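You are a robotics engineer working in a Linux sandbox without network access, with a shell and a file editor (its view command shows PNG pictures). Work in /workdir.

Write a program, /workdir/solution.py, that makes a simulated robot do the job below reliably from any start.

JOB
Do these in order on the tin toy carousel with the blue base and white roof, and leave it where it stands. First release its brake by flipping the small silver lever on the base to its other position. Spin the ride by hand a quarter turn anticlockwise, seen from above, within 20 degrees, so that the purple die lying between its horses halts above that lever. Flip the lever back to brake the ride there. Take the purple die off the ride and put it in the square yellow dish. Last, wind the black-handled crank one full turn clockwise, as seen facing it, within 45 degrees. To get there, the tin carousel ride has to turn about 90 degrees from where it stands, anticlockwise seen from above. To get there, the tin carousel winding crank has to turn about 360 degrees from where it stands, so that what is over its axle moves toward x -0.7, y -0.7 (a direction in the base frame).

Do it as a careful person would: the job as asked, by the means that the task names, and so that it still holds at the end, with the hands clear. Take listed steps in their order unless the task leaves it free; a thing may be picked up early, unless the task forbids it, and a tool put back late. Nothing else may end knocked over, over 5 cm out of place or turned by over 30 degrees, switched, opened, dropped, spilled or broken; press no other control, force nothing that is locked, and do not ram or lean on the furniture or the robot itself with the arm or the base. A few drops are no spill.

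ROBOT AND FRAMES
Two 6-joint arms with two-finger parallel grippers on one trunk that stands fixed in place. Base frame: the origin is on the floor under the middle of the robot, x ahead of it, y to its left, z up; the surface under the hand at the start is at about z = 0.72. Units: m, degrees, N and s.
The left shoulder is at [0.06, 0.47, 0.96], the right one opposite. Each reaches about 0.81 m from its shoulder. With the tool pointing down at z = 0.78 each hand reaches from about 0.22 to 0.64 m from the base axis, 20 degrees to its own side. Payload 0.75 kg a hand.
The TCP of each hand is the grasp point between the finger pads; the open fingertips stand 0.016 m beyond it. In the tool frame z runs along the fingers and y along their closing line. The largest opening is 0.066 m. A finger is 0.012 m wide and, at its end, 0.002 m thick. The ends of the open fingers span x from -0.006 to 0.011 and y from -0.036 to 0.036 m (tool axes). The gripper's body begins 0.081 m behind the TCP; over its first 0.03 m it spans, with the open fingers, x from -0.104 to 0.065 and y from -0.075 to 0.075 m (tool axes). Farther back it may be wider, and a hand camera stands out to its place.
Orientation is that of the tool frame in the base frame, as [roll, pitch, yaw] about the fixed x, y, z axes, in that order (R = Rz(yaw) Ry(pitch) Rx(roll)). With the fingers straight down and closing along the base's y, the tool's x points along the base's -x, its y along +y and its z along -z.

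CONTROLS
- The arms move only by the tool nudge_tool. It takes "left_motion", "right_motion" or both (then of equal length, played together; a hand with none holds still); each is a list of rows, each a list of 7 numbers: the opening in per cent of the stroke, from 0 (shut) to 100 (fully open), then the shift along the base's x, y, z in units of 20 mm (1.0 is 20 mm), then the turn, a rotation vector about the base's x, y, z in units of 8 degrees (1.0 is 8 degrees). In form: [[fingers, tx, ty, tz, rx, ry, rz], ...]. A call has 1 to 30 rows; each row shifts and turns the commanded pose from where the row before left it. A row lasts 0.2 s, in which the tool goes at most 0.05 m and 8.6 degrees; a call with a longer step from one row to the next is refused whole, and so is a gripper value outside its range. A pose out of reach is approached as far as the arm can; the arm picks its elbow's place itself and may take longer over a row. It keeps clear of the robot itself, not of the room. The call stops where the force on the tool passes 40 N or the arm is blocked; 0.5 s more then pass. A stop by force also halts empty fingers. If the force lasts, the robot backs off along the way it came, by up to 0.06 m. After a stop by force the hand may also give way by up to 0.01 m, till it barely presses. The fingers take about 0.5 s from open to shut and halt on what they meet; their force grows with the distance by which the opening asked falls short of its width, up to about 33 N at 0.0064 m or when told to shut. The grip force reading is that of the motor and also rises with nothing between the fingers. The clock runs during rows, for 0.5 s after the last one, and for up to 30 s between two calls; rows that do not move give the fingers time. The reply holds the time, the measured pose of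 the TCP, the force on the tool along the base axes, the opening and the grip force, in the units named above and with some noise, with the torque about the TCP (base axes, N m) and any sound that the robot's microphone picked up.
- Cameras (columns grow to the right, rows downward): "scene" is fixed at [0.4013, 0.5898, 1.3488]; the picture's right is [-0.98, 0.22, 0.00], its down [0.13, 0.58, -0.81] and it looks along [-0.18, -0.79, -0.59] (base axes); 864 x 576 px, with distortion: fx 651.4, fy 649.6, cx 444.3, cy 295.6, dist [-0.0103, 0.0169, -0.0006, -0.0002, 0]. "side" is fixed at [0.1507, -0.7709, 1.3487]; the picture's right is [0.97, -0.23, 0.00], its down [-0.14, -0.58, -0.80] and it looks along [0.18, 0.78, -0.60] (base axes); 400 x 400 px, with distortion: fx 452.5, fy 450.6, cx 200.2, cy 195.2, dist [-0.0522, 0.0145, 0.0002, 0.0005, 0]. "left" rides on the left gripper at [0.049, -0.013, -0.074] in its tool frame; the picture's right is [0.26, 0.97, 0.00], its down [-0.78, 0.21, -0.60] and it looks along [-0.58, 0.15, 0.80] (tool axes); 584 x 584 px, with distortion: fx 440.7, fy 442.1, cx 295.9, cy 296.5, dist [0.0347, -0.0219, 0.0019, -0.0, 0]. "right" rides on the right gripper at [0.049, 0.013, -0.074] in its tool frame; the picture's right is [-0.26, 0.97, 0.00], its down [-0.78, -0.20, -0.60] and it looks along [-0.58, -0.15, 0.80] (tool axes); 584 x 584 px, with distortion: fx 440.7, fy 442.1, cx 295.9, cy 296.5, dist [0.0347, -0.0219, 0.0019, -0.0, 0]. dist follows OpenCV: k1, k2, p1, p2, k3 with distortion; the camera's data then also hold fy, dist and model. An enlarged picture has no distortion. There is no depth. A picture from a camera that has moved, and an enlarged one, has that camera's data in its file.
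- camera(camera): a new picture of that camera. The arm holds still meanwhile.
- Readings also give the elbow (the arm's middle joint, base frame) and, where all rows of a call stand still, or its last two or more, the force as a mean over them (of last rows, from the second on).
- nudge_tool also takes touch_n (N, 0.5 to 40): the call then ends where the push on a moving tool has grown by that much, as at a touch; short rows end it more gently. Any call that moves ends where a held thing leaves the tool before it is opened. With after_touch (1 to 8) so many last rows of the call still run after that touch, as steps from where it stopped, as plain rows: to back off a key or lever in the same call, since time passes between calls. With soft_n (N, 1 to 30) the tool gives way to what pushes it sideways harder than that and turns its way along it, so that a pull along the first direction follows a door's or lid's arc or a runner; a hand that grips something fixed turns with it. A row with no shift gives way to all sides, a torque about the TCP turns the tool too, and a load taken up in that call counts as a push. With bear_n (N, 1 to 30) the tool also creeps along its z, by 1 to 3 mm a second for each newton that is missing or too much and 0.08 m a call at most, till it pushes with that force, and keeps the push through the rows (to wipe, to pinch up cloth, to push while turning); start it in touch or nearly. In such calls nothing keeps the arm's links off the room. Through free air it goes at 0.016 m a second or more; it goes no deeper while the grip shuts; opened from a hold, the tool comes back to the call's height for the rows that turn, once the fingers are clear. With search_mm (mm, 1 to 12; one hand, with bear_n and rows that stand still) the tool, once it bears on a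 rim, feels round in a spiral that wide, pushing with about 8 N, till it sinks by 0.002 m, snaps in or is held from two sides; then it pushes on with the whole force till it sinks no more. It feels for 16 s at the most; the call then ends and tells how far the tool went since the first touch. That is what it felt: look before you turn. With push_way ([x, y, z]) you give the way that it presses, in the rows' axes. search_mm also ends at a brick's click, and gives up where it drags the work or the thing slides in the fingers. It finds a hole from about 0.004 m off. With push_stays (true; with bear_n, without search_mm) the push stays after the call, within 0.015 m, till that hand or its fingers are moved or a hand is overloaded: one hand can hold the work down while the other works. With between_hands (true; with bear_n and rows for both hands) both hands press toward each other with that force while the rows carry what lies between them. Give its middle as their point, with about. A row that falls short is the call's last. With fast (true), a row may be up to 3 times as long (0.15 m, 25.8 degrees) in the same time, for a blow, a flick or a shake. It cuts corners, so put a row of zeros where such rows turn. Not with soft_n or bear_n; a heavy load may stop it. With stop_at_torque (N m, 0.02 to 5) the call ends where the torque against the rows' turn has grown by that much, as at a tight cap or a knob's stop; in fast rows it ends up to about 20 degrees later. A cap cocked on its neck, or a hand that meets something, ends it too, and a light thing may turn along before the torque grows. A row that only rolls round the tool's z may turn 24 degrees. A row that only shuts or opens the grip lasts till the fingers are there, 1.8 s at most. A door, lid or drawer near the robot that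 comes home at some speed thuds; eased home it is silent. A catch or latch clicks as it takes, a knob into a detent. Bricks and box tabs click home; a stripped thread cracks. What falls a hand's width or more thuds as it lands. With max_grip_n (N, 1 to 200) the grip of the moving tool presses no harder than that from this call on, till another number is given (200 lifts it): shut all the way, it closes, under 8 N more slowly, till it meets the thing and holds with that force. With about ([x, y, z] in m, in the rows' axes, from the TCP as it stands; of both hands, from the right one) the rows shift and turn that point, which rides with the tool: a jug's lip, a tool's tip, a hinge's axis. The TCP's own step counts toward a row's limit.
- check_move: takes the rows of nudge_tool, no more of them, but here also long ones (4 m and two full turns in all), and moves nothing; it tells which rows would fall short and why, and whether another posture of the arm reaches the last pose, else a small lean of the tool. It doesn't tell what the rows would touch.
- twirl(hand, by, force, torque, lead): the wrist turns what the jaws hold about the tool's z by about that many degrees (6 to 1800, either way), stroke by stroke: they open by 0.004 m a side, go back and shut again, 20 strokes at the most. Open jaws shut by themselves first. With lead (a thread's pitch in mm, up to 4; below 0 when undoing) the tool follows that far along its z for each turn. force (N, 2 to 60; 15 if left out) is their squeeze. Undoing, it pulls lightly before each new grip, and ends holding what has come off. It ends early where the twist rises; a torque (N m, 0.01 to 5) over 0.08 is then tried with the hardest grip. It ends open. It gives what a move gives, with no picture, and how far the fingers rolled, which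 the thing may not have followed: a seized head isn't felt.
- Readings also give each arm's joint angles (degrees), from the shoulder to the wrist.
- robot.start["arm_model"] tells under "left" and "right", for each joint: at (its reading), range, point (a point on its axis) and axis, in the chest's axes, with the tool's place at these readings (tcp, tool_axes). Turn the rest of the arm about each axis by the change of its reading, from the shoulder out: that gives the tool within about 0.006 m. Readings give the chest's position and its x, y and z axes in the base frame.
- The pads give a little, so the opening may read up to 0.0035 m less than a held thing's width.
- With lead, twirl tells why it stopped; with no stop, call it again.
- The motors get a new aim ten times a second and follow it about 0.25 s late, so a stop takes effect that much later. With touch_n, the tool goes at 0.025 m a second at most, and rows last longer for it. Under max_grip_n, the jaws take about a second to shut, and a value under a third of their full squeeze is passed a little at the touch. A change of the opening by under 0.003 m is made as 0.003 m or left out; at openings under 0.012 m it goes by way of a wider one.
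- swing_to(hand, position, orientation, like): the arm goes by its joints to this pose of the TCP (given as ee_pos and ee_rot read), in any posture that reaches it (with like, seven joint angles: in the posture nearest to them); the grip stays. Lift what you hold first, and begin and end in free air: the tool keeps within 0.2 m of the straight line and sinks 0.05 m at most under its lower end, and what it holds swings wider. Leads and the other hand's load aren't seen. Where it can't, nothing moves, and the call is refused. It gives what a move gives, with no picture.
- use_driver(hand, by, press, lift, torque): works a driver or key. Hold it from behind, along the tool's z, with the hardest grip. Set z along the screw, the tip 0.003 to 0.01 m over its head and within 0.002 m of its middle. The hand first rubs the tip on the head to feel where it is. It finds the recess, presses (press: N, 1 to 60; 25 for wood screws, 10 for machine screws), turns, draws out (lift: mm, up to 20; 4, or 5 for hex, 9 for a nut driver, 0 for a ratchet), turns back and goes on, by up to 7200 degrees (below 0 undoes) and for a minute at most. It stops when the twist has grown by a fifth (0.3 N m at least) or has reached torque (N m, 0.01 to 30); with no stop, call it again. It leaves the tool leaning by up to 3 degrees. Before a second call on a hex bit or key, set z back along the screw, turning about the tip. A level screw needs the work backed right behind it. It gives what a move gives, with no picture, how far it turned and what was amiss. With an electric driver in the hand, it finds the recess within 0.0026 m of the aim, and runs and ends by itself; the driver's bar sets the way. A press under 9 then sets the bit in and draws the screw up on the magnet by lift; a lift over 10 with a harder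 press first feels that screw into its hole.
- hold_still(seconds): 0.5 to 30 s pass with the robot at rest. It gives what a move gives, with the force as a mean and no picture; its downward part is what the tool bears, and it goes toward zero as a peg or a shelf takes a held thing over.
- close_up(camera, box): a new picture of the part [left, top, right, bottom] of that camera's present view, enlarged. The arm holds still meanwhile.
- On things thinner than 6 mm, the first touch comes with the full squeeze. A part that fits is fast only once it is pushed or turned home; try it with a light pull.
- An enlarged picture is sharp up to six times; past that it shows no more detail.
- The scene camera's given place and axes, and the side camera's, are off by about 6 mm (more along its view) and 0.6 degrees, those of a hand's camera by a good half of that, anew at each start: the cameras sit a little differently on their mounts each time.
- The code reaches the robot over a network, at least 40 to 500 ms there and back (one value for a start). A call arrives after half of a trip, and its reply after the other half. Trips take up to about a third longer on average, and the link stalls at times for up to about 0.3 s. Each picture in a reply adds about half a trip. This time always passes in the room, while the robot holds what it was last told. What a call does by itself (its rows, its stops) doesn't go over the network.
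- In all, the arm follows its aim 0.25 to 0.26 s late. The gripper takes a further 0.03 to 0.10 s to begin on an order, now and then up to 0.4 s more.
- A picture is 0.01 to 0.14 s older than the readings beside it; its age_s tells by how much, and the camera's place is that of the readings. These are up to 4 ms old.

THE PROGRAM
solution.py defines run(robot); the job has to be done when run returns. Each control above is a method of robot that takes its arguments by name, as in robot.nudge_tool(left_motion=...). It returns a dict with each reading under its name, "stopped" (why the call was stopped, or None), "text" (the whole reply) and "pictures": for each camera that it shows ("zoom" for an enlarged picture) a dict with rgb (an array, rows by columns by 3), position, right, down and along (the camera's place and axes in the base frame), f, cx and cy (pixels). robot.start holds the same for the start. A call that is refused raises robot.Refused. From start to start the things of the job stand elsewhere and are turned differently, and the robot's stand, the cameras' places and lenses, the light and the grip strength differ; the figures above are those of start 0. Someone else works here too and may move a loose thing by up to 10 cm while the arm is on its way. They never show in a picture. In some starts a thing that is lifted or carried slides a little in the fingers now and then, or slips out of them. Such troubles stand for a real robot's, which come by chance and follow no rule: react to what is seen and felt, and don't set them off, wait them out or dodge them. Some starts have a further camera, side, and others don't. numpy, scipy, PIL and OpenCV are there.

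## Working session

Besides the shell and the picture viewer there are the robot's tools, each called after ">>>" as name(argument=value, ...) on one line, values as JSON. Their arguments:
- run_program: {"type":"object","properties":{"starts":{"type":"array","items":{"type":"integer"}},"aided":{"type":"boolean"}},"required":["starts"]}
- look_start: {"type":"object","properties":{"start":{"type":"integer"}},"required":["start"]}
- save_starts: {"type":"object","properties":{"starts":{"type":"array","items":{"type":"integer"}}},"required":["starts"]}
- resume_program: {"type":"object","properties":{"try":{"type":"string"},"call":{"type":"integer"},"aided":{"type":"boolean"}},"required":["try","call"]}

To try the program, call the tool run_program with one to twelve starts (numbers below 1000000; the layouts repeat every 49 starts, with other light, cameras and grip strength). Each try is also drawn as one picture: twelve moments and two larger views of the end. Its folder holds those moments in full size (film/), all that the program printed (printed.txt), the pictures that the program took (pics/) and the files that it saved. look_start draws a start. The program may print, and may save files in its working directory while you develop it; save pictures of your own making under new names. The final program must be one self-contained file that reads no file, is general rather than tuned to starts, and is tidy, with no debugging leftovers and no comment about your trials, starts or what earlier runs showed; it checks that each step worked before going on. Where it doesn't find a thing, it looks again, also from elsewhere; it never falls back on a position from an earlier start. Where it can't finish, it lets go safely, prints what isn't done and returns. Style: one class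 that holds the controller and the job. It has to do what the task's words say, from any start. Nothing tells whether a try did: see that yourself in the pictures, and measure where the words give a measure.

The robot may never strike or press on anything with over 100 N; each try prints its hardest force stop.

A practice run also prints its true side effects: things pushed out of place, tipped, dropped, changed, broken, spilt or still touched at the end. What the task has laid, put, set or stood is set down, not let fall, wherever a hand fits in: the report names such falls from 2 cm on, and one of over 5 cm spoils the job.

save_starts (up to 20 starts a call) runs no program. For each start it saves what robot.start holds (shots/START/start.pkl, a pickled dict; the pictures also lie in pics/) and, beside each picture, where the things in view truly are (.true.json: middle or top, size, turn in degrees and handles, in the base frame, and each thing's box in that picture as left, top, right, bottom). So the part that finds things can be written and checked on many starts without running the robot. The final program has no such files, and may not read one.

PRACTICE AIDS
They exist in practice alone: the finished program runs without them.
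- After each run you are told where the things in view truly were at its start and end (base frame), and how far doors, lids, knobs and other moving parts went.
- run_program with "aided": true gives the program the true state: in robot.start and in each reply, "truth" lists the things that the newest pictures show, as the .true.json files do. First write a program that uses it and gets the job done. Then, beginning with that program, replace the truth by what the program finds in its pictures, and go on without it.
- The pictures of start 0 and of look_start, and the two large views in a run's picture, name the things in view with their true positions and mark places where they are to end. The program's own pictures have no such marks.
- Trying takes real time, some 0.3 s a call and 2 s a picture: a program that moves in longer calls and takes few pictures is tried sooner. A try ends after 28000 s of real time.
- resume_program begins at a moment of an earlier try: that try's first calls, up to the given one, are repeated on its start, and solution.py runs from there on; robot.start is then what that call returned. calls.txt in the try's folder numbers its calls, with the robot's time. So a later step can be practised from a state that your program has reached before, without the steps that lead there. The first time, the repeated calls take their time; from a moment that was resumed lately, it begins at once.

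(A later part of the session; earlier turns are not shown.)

```bash
cd /workdir; mkdir -p dev; cat > dev/summ.py <<'E'
import pickle, json, glob, sys, os
import numpy as np
for s in sorted(int(x) for x in os.listdir('shots')):
    st=pickle.load(open(f'shots/{s}/start.pkl','rb'))
    th={}
    seen={}
    for f in glob.glob(f'shots/{s}/pics/*.true.json'):
        for t in json.load(open(f))['things']:
            th[t['name']]=t
            seen.setdefault(t['name'],[]).append(f.split('_')[-1][:2])
    print('==',s,list(st['pictures']), 'scene',st['pictures']['scene']['position'], 'L',st['left_ee_pos'],'R',st['right_ee_pos'], st['chest position'])
    for n,t in sorted(th.items()):
        print('   ',n,{k:v for k,v in t.items() if k not in('name','box','moves')}, seen[n])
E
python3 dev/summ.py
```

```text
== 0 ['scene', 'right', 'left', 'side'] scene [0.4013 0.5898 1.3488] L [0.2657, 0.116, 1.0955] R [0.3239, -0.1441, 1.0552] [0.0001, -0.0, 0.9602]
    finished badge dish {'centre': [0.428, -0.324, 0.732], 'size': [0.12, 0.12, 0.025], 'yaw': -7.0, 'tilt': 0, 'foot_top_z': [0.72, 0.745]} ['si', 'sc', 'ri', 'le']
    game die {'centre': [0.524, 0.049, 0.843], 'size': [0.018, 0.018, 0.018], 'yaw': -129.0, 'tilt': 0, 'foot_top_z': [0.834, 0.852]} ['si', 'sc', 'ri', 'le']
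    tin carousel {'centre': [0.52, 0.0, 0.773], 'size': [0.256, 0.256, 0.106], 'yaw': -135.0, 'tilt': 0, 'foot_top_z': [0.72, 0.826]} ['si', 'sc', 'ri', 'le']
    tin carousel brake lever {'centre': [0.38, 0.001, 0.763], 'handles': [[0.374, 0.001, 0.761]], 'axis': [0.0, 1.0, 0.0], 'pivot': [0.394, 0.001, 0.77], 'now': -0.0, 'shut_open': [0.0, 50.0]} ['si', 'sc', 'ri', 'le']
    tin carousel ride {'centre': [0.52, 0.0, 0.95], 'axis': [0.0, 0.0, 1.0], 'pivot': [0.52, 0.0, 0.828], 'now': 0.0, 'shut_open': [0.0, 360.0]} ['si', 'sc', 'ri', 'le']
    tin carousel winding crank {'centre': [0.404, 0.116, 0.744], 'handles': [[0.398, 0.122, 0.739]], 'axis': [0.71, -0.71, 0.0], 'pivot': [0.43, 0.09, 0.775], 'now': -0.0, 'shut_open': [0.0, 360.0]} ['si', 'sc', 'ri', 'le']
== 1 ['scene', 'right', 'left', 'side'] scene [0.3241 0.5394 1.4013] L [0.2747, 0.0945, 1.0555] R [0.3581, -0.2165, 1.0562] [-0.0002, 0.0, 0.96]
    finished badge dish {'centre': [0.455, -0.35, 0.732], 'size': [0.12, 0.12, 0.025], 'yaw': -147.0, 'tilt': 0, 'foot_top_z': [0.72, 0.745]} ['si', 'sc', 'ri', 'le']
    game die {'centre': [0.512, 0.013, 0.843], 'size': [0.018, 0.018, 0.018], 'yaw': -159.0, 'tilt': 0, 'foot_top_z': [0.834, 0.852]} ['si', 'sc', 'ri', 'le']
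    tin carousel {'centre': [0.52, -0.05, 0.773], 'size': [0.256, 0.256, 0.106], 'yaw': -135.0, 'tilt': 0, 'foot_top_z': [0.72, 0.826]} ['si', 'sc', 'ri', 'le']
    tin carousel brake lever {'centre': [0.38, -0.049, 0.763], 'handles': [[0.374, -0.049, 0.761]], 'axis': [0.0, 1.0, 0.0], 'pivot': [0.394, -0.049, 0.77], 'now': -0.0, 'shut_open': [0.0, 50.0]} ['si', 'sc', 'ri', 'le']
    tin carousel ride {'centre': [0.52, -0.05, 0.95], 'axis': [0.0, 0.0, 1.0], 'pivot': [0.52, -0.05, 0.828], 'now': -0.0, 'shut_open': [0.0, 360.0]} ['si', 'sc', 'ri', 'le']
    tin carousel winding crank {'centre': [0.404, 0.066, 0.744], 'handles': [[0.398, 0.072, 0.739]], 'axis': [0.71, -0.71, 0.0], 'pivot': [0.43, 0.04, 0.775], 'now': 0.0, 'shut_open': [0.0, 360.0]} ['si', 'sc', 'ri', 'le']
== 2 ['scene', 'right', 'left', 'side'] scene [0.2607 0.5308 1.4538] L [0.2751, 0.0927, 1.106] R [0.2638, -0.1212, 1.1051] [-0.0, 0.0, 0.9601]
    finished badge dish {'centre': [0.439, -0.361, 0.732], 'size': [0.12, 0.12, 0.025], 'yaw': -110.0, 'tilt': 0, 'foot_top_z': [0.72, 0.745]} ['si', 'sc', 'ri', 'le']
    game die {'centre': [0.52, 0.038, 0.843], 'size': [0.018, 0.018, 0.018], 'yaw': 101.0, 'tilt': 0, 'foot_top_z': [0.834, 0.852]} ['si', 'sc', 'ri', 'le']
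    tin carousel {'centre': [0.52, 0.0, 0.773], 'size': [0.256, 0.256, 0.106], 'yaw': -135.0, 'tilt': 0, 'foot_top_z': [0.72, 0.826]} ['si', 'sc', 'ri', 'le']
    tin carousel brake lever {'centre': [0.38, 0.001, 0.763], 'handles': [[0.374, 0.001, 0.761]], 'axis': [0.0, 1.0, 0.0], 'pivot': [0.394, 0.001, 0.77], 'now': -0.0, 'shut_open': [0.0, 50.0]} ['si', 'sc', 'ri', 'le']
    tin carousel ride {'centre': [0.52, 0.0, 0.95], 'axis': [0.0, 0.0, 1.0], 'pivot': [0.52, 0.0, 0.828], 'now': -0.0, 'shut_open': [0.0, 360.0]} ['si', 'sc', 'ri', 'le']
    tin carousel winding crank {'centre': [0.404, 0.116, 0.744], 'handles': [[0.398, 0.122, 0.739]], 'axis': [0.71, -0.71, 0.0], 'pivot': [0.43, 0.09, 0.775], 'now': 0.0, 'shut_open': [0.0, 360.0]} ['si', 'sc', 'ri', 'le']
== 3 ['scene', 'right', 'left', 'side'] scene [0.3523 0.4207 1.5785] L [0.2707, 0.1055, 1.1106] R [0.2742, -0.095, 1.0554] [0.0001, -0.0002, 0.9599]
    finished badge dish {'centre': [0.512, -0.349, 0.732], 'size': [0.12, 0.12, 0.025], 'yaw': -153.0, 'tilt': 0, 'foot_top_z': [0.72, 0.745]} ['si', 'sc', 'ri', 'le']
    game die {'centre': [0.509, 0.102, 0.843], 'size': [0.018, 0.018, 0.018], 'yaw': -125.0, 'tilt': 0, 'foot_top_z': [0.834, 0.852]} ['si', 'sc', 'ri', 'le']
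    tin carousel {'centre': [0.52, 0.0, 0.773], 'size': [0.256, 0.256, 0.106], 'yaw': -135.0, 'tilt': 0, 'foot_top_z': [0.72, 0.826]} ['si', 'sc', 'ri', 'le']
    tin carousel brake lever {'centre': [0.38, 0.001, 0.763], 'handles': [[0.374, 0.001, 0.761]], 'axis': [0.0, 1.0, 0.0], 'pivot': [0.394, 0.001, 0.77], 'now': -0.0, 'shut_open': [0.0, 50.0]} ['si', 'sc', 'ri', 'le']
    tin carousel ride {'centre': [0.52, 0.0, 0.95], 'axis': [0.0, 0.0, 1.0], 'pivot': [0.52, 0.0, 0.828], 'now': -0.0, 'shut_open': [0.0, 360.0]} ['si', 'sc', 'ri', 'le']
    tin carousel winding crank {'centre': [0.404, 0.116, 0.744], 'handles': [[0.398, 0.122, 0.739]], 'axis': [0.71, -0.71, 0.0], 'pivot': [0.43, 0.09, 0.775], 'now': 0.0, 'shut_open': [0.0, 360.0]} ['si', 'sc', 'ri', 'le']
== 4 ['scene', 'right', 'left', 'side'] scene [0.6131 0.4872 1.4334] L [0.2754, 0.0926, 1.0558] R [0.314, -0.1632, 1.056] [-0.0, 0.0001, 0.9602]
    finished badge dish {'centre': [0.445, -0.399, 0.732], 'size': [0.12, 0.12, 0.025], 'yaw': 77.0, 'tilt': 0, 'foot_top_z': [0.72, 0.745]} ['si', 'sc', 'ri', 'le']
    game die {'centre': [0.579, 0.054, 0.843], 'size': [0.018, 0.018, 0.018], 'yaw': -62.0, 'tilt': 0, 'foot_top_z': [0.834, 0.852]} ['si', 'sc', 'ri', 'le']
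    tin carousel {'centre': [0.57, 0.0, 0.773], 'size': [0.256, 0.256, 0.106], 'yaw': -135.0, 'tilt': 0, 'foot_top_z': [0.72, 0.826]} ['si', 'sc', 'ri', 'le']
    tin carousel brake lever {'centre': [0.43, 0.001, 0.763], 'handles': [[0.424, 0.001, 0.761]], 'axis': [0.0, 1.0, 0.0], 'pivot': [0.444, 0.001, 0.77], 'now': -0.0, 'shut_open': [0.0, 50.0]} ['si', 'sc', 'ri', 'le']
    tin carousel ride {'centre': [0.57, 0.0, 0.95], 'axis': [0.0, 0.0, 1.0], 'pivot': [0.57, 0.0, 0.828], 'now': 0.0, 'shut_open': [0.0, 360.0]} ['si', 'sc', 'ri', 'le']
    tin carousel winding crank {'centre': [0.454, 0.116, 0.744], 'handles': [[0.448, 0.122, 0.739]], 'axis': [0.71, -0.71, 0.0], 'pivot': [0.48, 0.09, 0.775], 'now': -0.0, 'shut_open': [0.0, 360.0]} ['si', 'sc', 'ri', 'le']
== 5 ['scene', 'right', 'left', 'side'] scene [0.2078 0.7583 1.1661] L [0.3207, 0.2684, 1.1114] R [0.2879, -0.0336, 1.0543] [0.0002, -0.0001, 0.96]
    finished badge dish {'centre': [0.457, -0.269, 0.732], 'size': [0.12, 0.12, 0.025], 'yaw': 174.0, 'tilt': 0, 'foot_top_z': [0.72, 0.745]} ['si', 'sc', 'ri', 'le']
    game die {'centre': [0.552, 0.152, 0.843], 'size': [0.018, 0.018, 0.018], 'yaw': 170.0, 'tilt': 0, 'foot_top_z': [0.834, 0.852]} ['si', 'sc', 'ri', 'le']
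    tin carousel {'centre': [0.57, 0.1, 0.773], 'size': [0.256, 0.256, 0.106], 'yaw': -135.0, 'tilt': 0, 'foot_top_z': [0.72, 0.826]} ['si', 'sc', 'ri', 'le']
    tin carousel brake lever {'centre': [0.43, 0.101, 0.763], 'handles': [[0.424, 0.101, 0.761]], 'axis': [0.0, 1.0, 0.0], 'pivot': [0.444, 0.101, 0.77], 'now': -0.0, 'shut_open': [0.0, 50.0]} ['si', 'sc', 'ri', 'le']
    tin carousel ride {'centre': [0.57, 0.1, 0.95], 'axis': [0.0, 0.0, 1.0], 'pivot': [0.57, 0.1, 0.828], 'now': 0.0, 'shut_open': [0.0, 360.0]} ['si', 'sc', 'ri', 'le']
    tin carousel winding crank {'centre': [0.454, 0.216, 0.744], 'handles': [[0.448, 0.222, 0.739]], 'axis': [0.71, -0.71, 0.0], 'pivot': [0.48, 0.19, 0.775], 'now': -0.0, 'shut_open': [0.0, 360.0]} ['si', 'sc', 'ri', 'le']
== 6 ['scene', 'right', 'left', 'side'] scene [0.8738 0.4706 1.1641] L [0.3314, 0.126, 1.055] R [0.323, -0.1445, 1.055] [-0.0, -0.0001, 0.9601]
    finished badge dish {'centre': [0.552, -0.405, 0.732], 'size': [0.12, 0.12, 0.025], 'yaw': 178.0, 'tilt': 0, 'foot_top_z': [0.72, 0.745]} ['si', 'sc', 'ri', 'le']
    game die {'centre': [0.518, -0.013, 0.843], 'size': [0.018, 0.018, 0.018], 'yaw': 91.0, 'tilt': 0, 'foot_top_z': [0.834, 0.852]} ['si', 'sc', 'ri', 'le']
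    tin carousel {'centre': [0.52, -0.05, 0.773], 'size': [0.256, 0.256, 0.106], 'yaw': -135.0, 'tilt': 0, 'foot_top_z': [0.72, 0.826]} ['si', 'sc', 'ri', 'le']
    tin carousel brake lever {'centre': [0.38, -0.049, 0.763], 'handles': [[0.374, -0.049, 0.761]], 'axis': [0.0, 1.0, 0.0], 'pivot': [0.394, -0.049, 0.77], 'now': -0.0, 'shut_open': [0.0, 50.0]} ['si', 'sc', 'ri', 'le']
    tin carousel ride {'centre': [0.52, -0.05, 0.95], 'axis': [0.0, 0.0, 1.0], 'pivot': [0.52, -0.05, 0.828], 'now': 0.0, 'shut_open': [0.0, 360.0]} ['si', 'sc', 'ri', 'le']
    tin carousel winding crank {'centre': [0.404, 0.066, 0.744], 'handles': [[0.398, 0.072, 0.739]], 'axis': [0.71, -0.71, 0.0], 'pivot': [0.43, 0.04, 0.775], 'now': -0.0, 'shut_open': [0.0, 360.0]} ['si', 'sc', 'ri', 'le']
== 7 ['scene', 'right', 'left', 'side'] scene [-0.0811  0.3874  1.4499] L [0.2761, 0.0886, 1.0549] R [0.313, -0.166, 1.0551] [-0.0002, -0.0, 0.9598]
    finished badge dish {'centre': [0.46, -0.346, 0.732], 'size': [0.12, 0.12, 0.025], 'yaw': 20.0, 'tilt': 0, 'foot_top_z': [0.72, 0.745]} ['si', 'sc', 'ri', 'le']
    game die {'centre': [0.535, 0.021, 0.843], 'size': [0.018, 0.018, 0.018], 'yaw': -35.0, 'tilt': 0, 'foot_top_z': [0.834, 0.852]} ['si', 'sc', 'ri', 'le']
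    tin carousel {'centre': [0.52, -0.05, 0.773], 'size': [0.256, 0.256, 0.106], 'yaw': -135.0, 'tilt': 0, 'foot_top_z': [0.72, 0.826]} ['si', 'sc', 'ri', 'le']
    tin carousel brake lever {'centre': [0.38, -0.049, 0.763], 'handles': [[0.374, -0.049, 0.761]], 'axis': [0.0, 1.0, 0.0], 'pivot': [0.394, -0.049, 0.77], 'now': -0.0, 'shut_open': [0.0, 50.0]} ['si', 'sc', 'ri', 'le']
    tin carousel ride {'centre': [0.52, -0.05, 0.95], 'axis': [0.0, 0.0, 1.0], 'pivot': [0.52, -0.05, 0.828], 'now': 0.0, 'shut_open': [0.0, 360.0]} ['si', 'sc', 'ri', 'le']
    tin carousel winding crank {'centre': [0.404, 0.066, 0.744], 'handles': [[0.398, 0.072, 0.739]], 'axis': [0.71, -0.71, 0.0], 'pivot': [0.43, 0.04, 0.775], 'now': -0.0, 'shut_open': [0.0, 360.0]} ['si', 'sc', 'ri', 'le']
== 8 ['scene', 'right', 'left', 'side'] scene [0.405  0.7384 1.7056] L [0.2879, 0.0405, 1.0539] R [0.2762, -0.2225, 1.15] [0.0, 0.0001, 0.96]
    finished badge dish {'centre': [0.437, -0.439, 0.732], 'size': [0.12, 0.12, 0.025], 'yaw': 62.0, 'tilt': 0, 'foot_top_z': [0.72, 0.745]} ['si', 'sc', 'ri', 'le']
    game die {'centre': [0.515, -0.035, 0.843], 'size': [0.018, 0.018, 0.018], 'yaw': 26.0, 'tilt': 0, 'foot_top_z': [0.834, 0.852]} ['si', 'sc', 'ri', 'le']
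    tin carousel {'centre': [0.52, -0.1, 0.773], 'size': [0.256, 0.256, 0.106], 'yaw': -135.0, 'tilt': 0, 'foot_top_z': [0.72, 0.826]} ['si', 'sc', 'ri', 'le']
    tin carousel brake lever {'centre': [0.38, -0.099, 0.763], 'handles': [[0.374, -0.099, 0.761]], 'axis': [0.0, 1.0, 0.0], 'pivot': [0.394, -0.099, 0.77], 'now': -0.0, 'shut_open': [0.0, 50.0]} ['si', 'sc', 'ri', 'le']
    tin carousel ride {'centre': [0.52, -0.1, 0.95], 'axis': [0.0, 0.0, 1.0], 'pivot': [0.52, -0.1, 0.828], 'now': 0.0, 'shut_open': [0.0, 360.0]} ['si', 'sc', 'ri', 'le']
    tin carousel winding crank {'centre': [0.404, 0.016, 0.744], 'handles': [[0.398, 0.022, 0.739]], 'axis': [0.71, -0.71, 0.0], 'pivot': [0.43, -0.01, 0.775], 'now': -0.0, 'shut_open': [0.0, 360.0]} ['si', 'sc', 'ri', 'le']
== 9 ['scene', 'right', 'left', 'side'] scene [ 0.2302 -0.767   1.3175] L [0.3704, 0.2501, 1.056] R [0.281, -0.0744, 1.0861] [-0.0001, -0.0, 0.9601]
    finished badge dish {'centre': [0.411, -0.309, 0.732], 'size': [0.12, 0.12, 0.025], 'yaw': 74.0, 'tilt': 0, 'foot_top_z': [0.72, 0.745]} ['si', 'sc', 'ri', 'le']
    game die {'centre': [0.506, 0.114, 0.843], 'size': [0.018, 0.018, 0.018], 'yaw': 45.0, 'tilt': 0, 'foot_top_z': [0.834, 0.852]} ['si', 'sc', 'ri', 'le']
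    tin carousel {'centre': [0.52, 0.05, 0.773], 'size': [0.256, 0.256, 0.106], 'yaw': -135.0, 'tilt': 0, 'foot_top_z': [0.72, 0.826]} ['si', 'sc', 'ri', 'le']
    tin carousel brake lever {'centre': [0.38, 0.051, 0.763], 'handles': [[0.374, 0.051, 0.761]], 'axis': [0.0, 1.0, 0.0], 'pivot': [0.394, 0.051, 0.77], 'now': -0.0, 'shut_open': [0.0, 50.0]} ['si', 'sc', 'ri', 'le']
    tin carousel ride {'centre': [0.52, 0.05, 0.95], 'axis': [0.0, 0.0, 1.0], 'pivot': [0.52, 0.05, 0.828], 'now': 0.0, 'shut_open': [0.0, 360.0]} ['si', 'sc', 'ri', 'le']
    tin carousel winding crank {'centre': [0.404, 0.166, 0.744], 'handles': [[0.398, 0.172, 0.739]], 'axis': [0.71, -0.71, 0.0], 'pivot': [0.43, 0.14, 0.775], 'now': -0.0, 'shut_open': [0.0, 360.0]} ['si', 'sc', 'ri', 'le']
== 10 ['scene', 'right', 'left', 'side'] scene [0.5056 0.4021 1.5415] L [0.278, 0.0828, 1.1002] R [0.2669, -0.1131, 1.1135] [-0.0001, -0.0, 0.9599]
    finished badge dish {'centre': [0.425, -0.432, 0.732], 'size': [0.12, 0.12, 0.025], 'yaw': 100.0, 'tilt': 0, 'foot_top_z': [0.72, 0.745]} ['si', 'sc', 'ri', 'le']
    game die {'centre': [0.571, 0.017, 0.843], 'size': [0.018, 0.018, 0.018], 'yaw': 131.0, 'tilt': 0, 'foot_top_z': [0.834, 0.852]} ['si', 'sc', 'ri', 'le']
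    tin carousel brake lever {'centre': [0.43, -0.049, 0.763], 'handles': [[0.424, -0.049, 0.761]], 'axis': [0.0, 1.0, 0.0], 'pivot': [0.444, -0.049, 0.77], 'now': -0.0, 'shut_open': [0.0, 50.0]} ['si', 'sc', 'ri', 'le']
    tin carousel ride {'centre': [0.57, -0.05, 0.95], 'axis': [0.0, 0.0, 1.0], 'pivot': [0.57, -0.05, 0.828], 'now': -0.0, 'shut_open': [0.0, 360.0]} ['si', 'sc', 'ri', 'le']
    tin carousel winding crank {'centre': [0.454, 0.066, 0.744], 'handles': [[0.448, 0.072, 0.739]], 'axis': [0.71, -0.71, 0.0], 'pivot': [0.48, 0.04, 0.775], 'now': 0.0, 'shut_open': [0.0, 360.0]} ['si', 'sc', 'ri', 'le']
== 11 ['scene', 'right', 'left', 'side'] scene [0.2268 0.845  1.6111] L [0.3288, 0.1331, 1.0547] R [0.3157, -0.1617, 1.0978] [-0.0001, 0.0001, 0.96]
    finished badge dish {'centre': [0.532, -0.365, 0.732], 'size': [0.12, 0.12, 0.025], 'yaw': -87.0, 'tilt': 0, 'foot_top_z': [0.72, 0.745]} ['si', 'sc', 'ri', 'le']
    game die {'centre': [0.586, 0.083, 0.843], 'size': [0.018, 0.018, 0.018], 'yaw': 11.0, 'tilt': 0, 'foot_top_z': [0.834, 0.852]} ['si', 'sc', 'ri', 'le']
    tin carousel {'centre': [0.57, 0.0, 0.773], 'size': [0.256, 0.256, 0.106], 'yaw': -135.0, 'tilt': 0, 'foot_top_z': [0.72, 0.826]} ['si', 'sc', 'ri', 'le']
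    tin carousel brake lever {'centre': [0.43, 0.001, 0.763], 'handles': [[0.424, 0.001, 0.761]], 'axis': [0.0, 1.0, 0.0], 'pivot': [0.444, 0.001, 0.77], 'now': -0.0, 'shut_open': [0.0, 50.0]} ['si', 'sc', 'ri', 'le']
    tin carousel ride {'centre': [0.57, 0.0, 0.95], 'axis': [0.0, 0.0, 1.0], 'pivot': [0.57, 0.0, 0.828], 'now': 0.0, 'shut_open': [0.0, 360.0]} ['si', 'sc', 'ri', 'le']
    tin carousel winding crank {'centre': [0.454, 0.116, 0.744], 'handles': [[0.448, 0.122, 0.739]], 'axis': [0.71, -0.71, 0.0], 'pivot': [0.48, 0.09, 0.775], 'now': -0.0, 'shut_open': [0.0, 360.0]} ['si', 'sc', 'ri', 'le']
== 12 ['scene', 'right', 'left', 'side'] scene [-0.169   0.4357  1.3776] L [0.3242, 0.143, 1.0553] R [0.3142, -0.1639, 1.1081] [-0.0001, 0.0001, 0.96]
    finished badge dish {'centre': [0.434, -0.404, 0.732], 'size': [0.12, 0.12, 0.025], 'yaw': -63.0, 'tilt': 0, 'foot_top_z': [0.72, 0.745]} ['si', 'sc', 'ri', 'le']
    game die {'centre': [0.532, 0.094, 0.843], 'size': [0.018, 0.018, 0.018], 'yaw': -89.0, 'tilt': 0, 'foot_top_z': [0.834, 0.852]} ['si', 'sc', 'ri', 'le']
    tin carousel {'centre': [0.52, 0.0, 0.773], 'size': [0.256, 0.256, 0.106], 'yaw': -135.0, 'tilt': 0, 'foot_top_z': [0.72, 0.826]} ['si', 'sc', 'ri', 'le']
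    tin carousel brake lever {'centre': [0.38, 0.001, 0.763], 'handles': [[0.374, 0.001, 0.761]], 'axis': [0.0, 1.0, 0.0], 'pivot': [0.394, 0.001, 0.77], 'now': -0.0, 'shut_open': [0.0, 50.0]} ['si', 'sc', 'ri', 'le']
    tin carousel ride {'centre': [0.52, 0.0, 0.95], 'axis': [0.0, 0.0, 1.0], 'pivot': [0.52, 0.0, 0.828], 'now': 0.0, 'shut_open': [0.0, 360.0]} ['si', 'sc', 'ri', 'le']
    tin carousel winding crank {'centre': [0.404, 0.116, 0.744], 'handles': [[0.398, 0.122, 0.739]], 'axis': [0.71, -0.71, 0.0], 'pivot': [0.43, 0.09, 0.775], 'now': -0.0, 'shut_open': [0.0, 360.0]} ['si', 'sc', 'ri', 'le']
== 13 ['scene', 'right', 'left', 'side'] scene [-0.2563 -0.5846  1.4563] L [0.2847, 0.057, 1.0545] R [0.305, -0.1811, 1.0937] [-0.0, 0.0001, 0.9601]
    finished badge dish {'centre': [0.553, -0.47, 0.732], 'size': [0.12, 0.12, 0.025], 'yaw': -24.0, 'tilt': 0, 'foot_top_z': [0.72, 0.745]} ['si', 'sc', 'ri', 'le']
    game die {'centre': [0.514, -0.024, 0.843], 'size': [0.018, 0.018, 0.018], 'yaw': 167.0, 'tilt': 0, 'foot_top_z': [0.834, 0.852]} ['si', 'sc', 'ri', 'le']
    tin carousel {'centre': [0.52, -0.1, 0.773], 'size': [0.256, 0.256, 0.106], 'yaw': -135.0, 'tilt': 0, 'foot_top_z': [0.72, 0.826]} ['si', 'sc', 'ri', 'le']
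    tin carousel brake lever {'centre': [0.38, -0.099, 0.763], 'handles': [[0.374, -0.099, 0.761]], 'axis': [0.0, 1.0, 0.0], 'pivot': [0.394, -0.099, 0.77], 'now': -0.0, 'shut_open': [0.0, 50.0]} ['si', 'sc', 'ri', 'le']
    tin carousel ride {'centre': [0.52, -0.1, 0.95], 'axis': [0.0, 0.0, 1.0], 'pivot': [0.52, -0.1, 0.828], 'now': 0.0, 'shut_open': [0.0, 360.0]} ['si', 'sc', 'ri', 'le']
    tin carousel winding crank {'centre': [0.404, 0.016, 0.744], 'handles': [[0.398, 0.022, 0.739]], 'axis': [0.71, -0.71, 0.0], 'pivot': [0.43, -0.01, 0.775], 'now': -0.0, 'shut_open': [0.0, 360.0]} ['si', 'sc', 'ri', 'le']
== 14 ['scene', 'right', 'left', 'side'] scene [0.7599 0.9114 2.0446] L [0.2641, 0.1194, 1.1084] R [0.2784, -0.0837, 1.0957] [0.0001, 0.0001, 0.9601]
    finished badge dish {'centre': [0.464, -0.383, 0.732], 'size': [0.12, 0.12, 0.025], 'yaw': -122.0, 'tilt': 0, 'foot_top_z': [0.72, 0.745]} ['si', 'sc', 'ri', 'le']
    game die {'centre': [0.536, 0.047, 0.843], 'size': [0.018, 0.018, 0.018], 'yaw': -150.0, 'tilt': 0, 'foot_top_z': [0.834, 0.852]} ['si', 'sc', 'ri', 'le']
    tin carousel {'centre': [0.52, 0.0, 0.773], 'size': [0.256, 0.256, 0.106], 'yaw': -135.0, 'tilt': 0, 'foot_top_z': [0.72, 0.826]} ['si', 'sc', 'ri', 'le']
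    tin carousel brake lever {'centre': [0.38, 0.001, 0.763], 'handles': [[0.374, 0.001, 0.761]], 'axis': [0.0, 1.0, 0.0], 'pivot': [0.394, 0.001, 0.77], 'now': -0.0, 'shut_open': [0.0, 50.0]} ['si', 'sc', 'ri', 'le']
    tin carousel ride {'centre': [0.52, 0.0, 0.95], 'axis': [0.0, 0.0, 1.0], 'pivot': [0.52, 0.0, 0.828], 'now': -0.0, 'shut_open': [0.0, 360.0]} ['si', 'sc', 'ri', 'le']
    tin carousel winding crank {'centre': [0.404, 0.116, 0.744], 'handles': [[0.398, 0.122, 0.739]], 'axis': [0.71, -0.71, 0.0], 'pivot': [0.43, 0.09, 0.775], 'now': 0.0, 'shut_open': [0.0, 360.0]} ['si', 'sc', 'ri', 'le']
== 15 ['scene', 'right', 'left', 'side'] scene [-0.2406 -0.6812  1.4162] L [0.2888, 0.0261, 1.0541] R [0.3597, -0.2135, 1.0555] [-0.0001, -0.0001, 0.96]
    finished badge dish {'centre': [0.5, -0.483, 0.732], 'size': [0.12, 0.12, 0.025], 'yaw': 45.0, 'tilt': 0, 'foot_top_z': [0.72, 0.745]} ['si', 'sc', 'ri', 'le']
    game die {'centre': [0.505, -0.04, 0.843], 'size': [0.018, 0.018, 0.018], 'yaw': -163.0, 'tilt': 0, 'foot_top_z': [0.834, 0.852]} ['si', 'sc', 'ri', 'le']
    tin carousel {'centre': [0.52, -0.1, 0.773], 'size': [0.256, 0.256, 0.106], 'yaw': -135.0, 'tilt': 0, 'foot_top_z': [0.72, 0.826]} ['si', 'sc', 'ri', 'le']
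    tin carousel brake lever {'centre': [0.38, -0.099, 0.763], 'handles': [[0.374, -0.099, 0.761]], 'axis': [0.0, 1.0, 0.0], 'pivot': [0.394, -0.099, 0.77], 'now': -0.0, 'shut_open': [0.0, 50.0]} ['si', 'sc', 'ri', 'le']
    tin carousel ride {'centre': [0.52, -0.1, 0.95], 'axis': [0.0, 0.0, 1.0], 'pivot': [0.52, -0.1, 0.828], 'now': 0.0, 'shut_open': [0.0, 360.0]} ['si', 'sc', 'ri', 'le']
    tin carousel winding crank {'centre': [0.404, 0.016, 0.744], 'handles': [[0.398, 0.022, 0.739]], 'axis': [0.71, -0.71, 0.0], 'pivot': [0.43, -0.01, 0.775], 'now': -0.0, 'shut_open': [0.0, 360.0]} ['si', 'sc', 'ri', 'le']
== 16 ['scene', 'right', 'left', 'side'] scene [-0.0723  0.409   1.4847] L [0.3602, 0.2137, 1.0554] R [0.2758, -0.0895, 1.0795] [0.0, -0.0001, 0.9599]
    finished badge dish {'centre': [0.385, -0.309, 0.732], 'size': [0.12, 0.12, 0.025], 'yaw': -2.0, 'tilt': 0, 'foot_top_z': [0.72, 0.745]} ['si', 'sc', 'ri', 'le']
    game die {'centre': [0.528, 0.152, 0.843], 'size': [0.018, 0.018, 0.018], 'yaw': -39.0, 'tilt': 0, 'foot_top_z': [0.834, 0.852]} ['si', 'sc', 'ri', 'le']
    tin carousel {'centre': [0.52, 0.05, 0.773], 'size': [0.256, 0.256, 0.106], 'yaw': -135.0, 'tilt': 0, 'foot_top_z': [0.72, 0.826]} ['si', 'sc', 'ri', 'le']
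    tin carousel brake lever {'centre': [0.38, 0.051, 0.763], 'handles': [[0.374, 0.051, 0.761]], 'axis': [0.0, 1.0, 0.0], 'pivot': [0.394, 0.051, 0.77], 'now': -0.0, 'shut_open': [0.0, 50.0]} ['si', 'sc', 'ri', 'le']
    tin carousel ride {'centre': [0.52, 0.05, 0.95], 'axis': [0.0, 0.0, 1.0], 'pivot': [0.52, 0.05, 0.828], 'now': 0.0, 'shut_open': [0.0, 360.0]} ['si', 'sc', 'ri', 'le']
    tin carousel winding crank {'centre': [0.404, 0.166, 0.744], 'handles': [[0.398, 0.172, 0.739]], 'axis': [0.71, -0.71, 0.0], 'pivot': [0.43, 0.14, 0.775], 'now': -0.0, 'shut_open': [0.0, 360.0]} ['si', 'sc', 'ri', 'le']
== 17 ['scene', 'right', 'left', 'side'] scene [ 0.1368 -0.7607  1.3796] L [0.3591, 0.2148, 1.0559] R [0.278, -0.0826, 1.0552] [-0.0001, 0.0, 0.9601]
    finished badge dish {'centre': [0.387, -0.341, 0.732], 'size': [0.12, 0.12, 0.025], 'yaw': 43.0, 'tilt': 0, 'foot_top_z': [0.72, 0.745]} ['si', 'sc', 'ri', 'le']
    game die {'centre': [0.51, 0.074, 0.843], 'size': [0.018, 0.018, 0.018], 'yaw': -145.0, 'tilt': 0, 'foot_top_z': [0.834, 0.852]} ['si', 'sc', 'ri', 'le']
    tin carousel {'centre': [0.52, 0.05, 0.773], 'size': [0.256, 0.256, 0.106], 'yaw': -135.0, 'tilt': 0, 'foot_top_z': [0.72, 0.826]} ['si', 'sc', 'ri', 'le']
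    tin carousel brake lever {'centre': [0.38, 0.051, 0.763], 'handles': [[0.374, 0.051, 0.761]], 'axis': [0.0, 1.0, 0.0], 'pivot': [0.394, 0.051, 0.77], 'now': -0.0, 'shut_open': [0.0, 50.0]} ['si', 'sc', 'ri', 'le']
    tin carousel ride {'centre': [0.52, 0.05, 0.95], 'axis': [0.0, 0.0, 1.0], 'pivot': [0.52, 0.05, 0.828], 'now': 0.0, 'shut_open': [0.0, 360.0]} ['si', 'sc', 'ri', 'le']
    tin carousel winding crank {'centre': [0.404, 0.166, 0.744], 'handles': [[0.398, 0.172, 0.739]], 'axis': [0.71, -0.71, 0.0], 'pivot': [0.43, 0.14, 0.775], 'now': -0.0, 'shut_open': [0.0, 360.0]} ['si', 'sc', 'ri', 'le']
== 18 ['scene', 'right', 'left', 'side'] scene [0.3207 0.6796 1.082 ] L [0.2744, 0.0962, 1.0551] R [0.3198, -0.1528, 1.0557] [-0.0, 0.0, 0.9599]
    finished badge dish {'centre': [0.441, -0.417, 0.732], 'size': [0.12, 0.12, 0.025], 'yaw': 67.0, 'tilt': 0, 'foot_top_z': [0.72, 0.745]} ['si', 'sc', 'ri', 'le']
    game die {'centre': [0.519, 0.026, 0.843], 'size': [0.018, 0.018, 0.018], 'yaw': -7.0, 'tilt': 0, 'foot_top_z': [0.834, 0.852]} ['si', 'sc', 'ri', 'le']
    tin carousel {'centre': [0.52, -0.05, 0.773], 'size': [0.256, 0.256, 0.106], 'yaw': -135.0, 'tilt': 0, 'foot_top_z': [0.72, 0.826]} ['si', 'sc', 'ri', 'le']
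    tin carousel brake lever {'centre': [0.38, -0.049, 0.763], 'handles': [[0.374, -0.049, 0.761]], 'axis': [0.0, 1.0, 0.0], 'pivot': [0.394, -0.049, 0.77], 'now': -0.0, 'shut_open': [0.0, 50.0]} ['si', 'sc', 'ri', 'le']
    tin carousel ride {'centre': [0.52, -0.05, 0.95], 'axis': [0.0, 0.0, 1.0], 'pivot': [0.52, -0.05, 0.828], 'now': -0.0, 'shut_open': [0.0, 360.0]} ['si', 'sc', 'ri', 'le']
    tin carousel winding crank {'centre': [0.404, 0.066, 0.744], 'handles': [[0.398, 0.072, 0.739]], 'axis': [0.71, -0.71, 0.0], 'pivot': [0.43, 0.04, 0.775], 'now': 0.0, 'shut_open': [0.0, 360.0]} ['si', 'sc', 'ri', 'le']
== 19 ['scene', 'right', 'left', 'side'] scene [0.5391 0.7312 1.6786] L [0.2849, 0.0551, 1.0549] R [0.3435, -0.238, 1.0554] [-0.0002, -0.0, 0.9599]
    finished badge dish {'centre': [0.427, -0.382, 0.732], 'size': [0.12, 0.12, 0.025], 'yaw': -18.0, 'tilt': 0, 'foot_top_z': [0.72, 0.745]} ['si', 'sc', 'ri', 'le']
    game die {'centre': [0.487, -0.014, 0.843], 'size': [0.018, 0.018, 0.018], 'yaw': -163.0, 'tilt': 0, 'foot_top_z': [0.834, 0.852]} ['si', 'sc', 'ri', 'le']
    tin carousel {'centre': [0.47, -0.05, 0.773], 'size': [0.256, 0.256, 0.106], 'yaw': -135.0, 'tilt': 0, 'foot_top_z': [0.72, 0.826]} ['si', 'sc', 'ri', 'le']
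    tin carousel brake lever {'centre': [0.33, -0.049, 0.763], 'handles': [[0.324, -0.049, 0.761]], 'axis': [0.0, 1.0, 0.0], 'pivot': [0.344, -0.049, 0.77], 'now': -0.0, 'shut_open': [0.0, 50.0]} ['si', 'sc', 'ri', 'le']
    tin carousel ride {'centre': [0.47, -0.05, 0.95], 'axis': [0.0, 0.0, 1.0], 'pivot': [0.47, -0.05, 0.828], 'now': -0.0, 'shut_open': [0.0, 360.0]} ['si', 'sc', 'ri', 'le']
    tin carousel winding crank {'centre': [0.354, 0.066, 0.744], 'handles': [[0.348, 0.072, 0.739]], 'axis': [0.71, -0.71, 0.0], 'pivot': [0.38, 0.04, 0.775], 'now': 0.0, 'shut_open': [0.0, 360.0]} ['si', 'sc', 'ri', 'le']
    toy van {'centre': [0.73, -0.23, 0.839], 'size': [0.039, 0.098, 0.038], 'yaw': 8.0, 'tilt': 0, 'foot_top_z': [0.82, 0.858]} ['si', 'sc', 'ri', 'le']
```

```bash
cd /workdir; cat > dev/mont.py <<'E'
import pickle, sys, cv2, numpy as np
cam=sys.argv[1]; out=sys.argv[2]; cols=int(sys.argv[3]); w=int(sys.argv[4])
ims=[]
for s in sys.argv[5:]:
    st=pickle.load(open(f'shots/{s}/start.pkl','rb'))
    if cam not in st['pictures']: continue
    im=st['pictures'][cam]['rgb'][:,:,::-1].copy()
    h=int(im.shape[0]*w/im.shape[1])
    im=cv2.resize(im,(w,h),interpolation=cv2.INTER_AREA)
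    cv2.putText(im,s,(5,20),0,0.7,(0,255,255),2)
    ims.append(im)
H=max(i.shape[0] for i in ims)
ims=[np.pad(i,((0,H-i.shape[0]),(0,0),(0,0))) for i in ims]
while len(ims)%cols: ims.append(np.zeros_like(ims[0]))
cv2.imwrite(out,np.vstack([np.hstack(ims[i:i+cols]) for i in range(0,len(ims),cols)]))
E
python3 dev/mont.py scene dev/m1.png 4 480 $(seq 0 19); python3 dev/mont.py left dev/m2.png 5 380 $(seq 0 19);  python3 dev/mont.py right dev/m3.png 5 380 $(seq 0 19)
```

```text
(no output)
```

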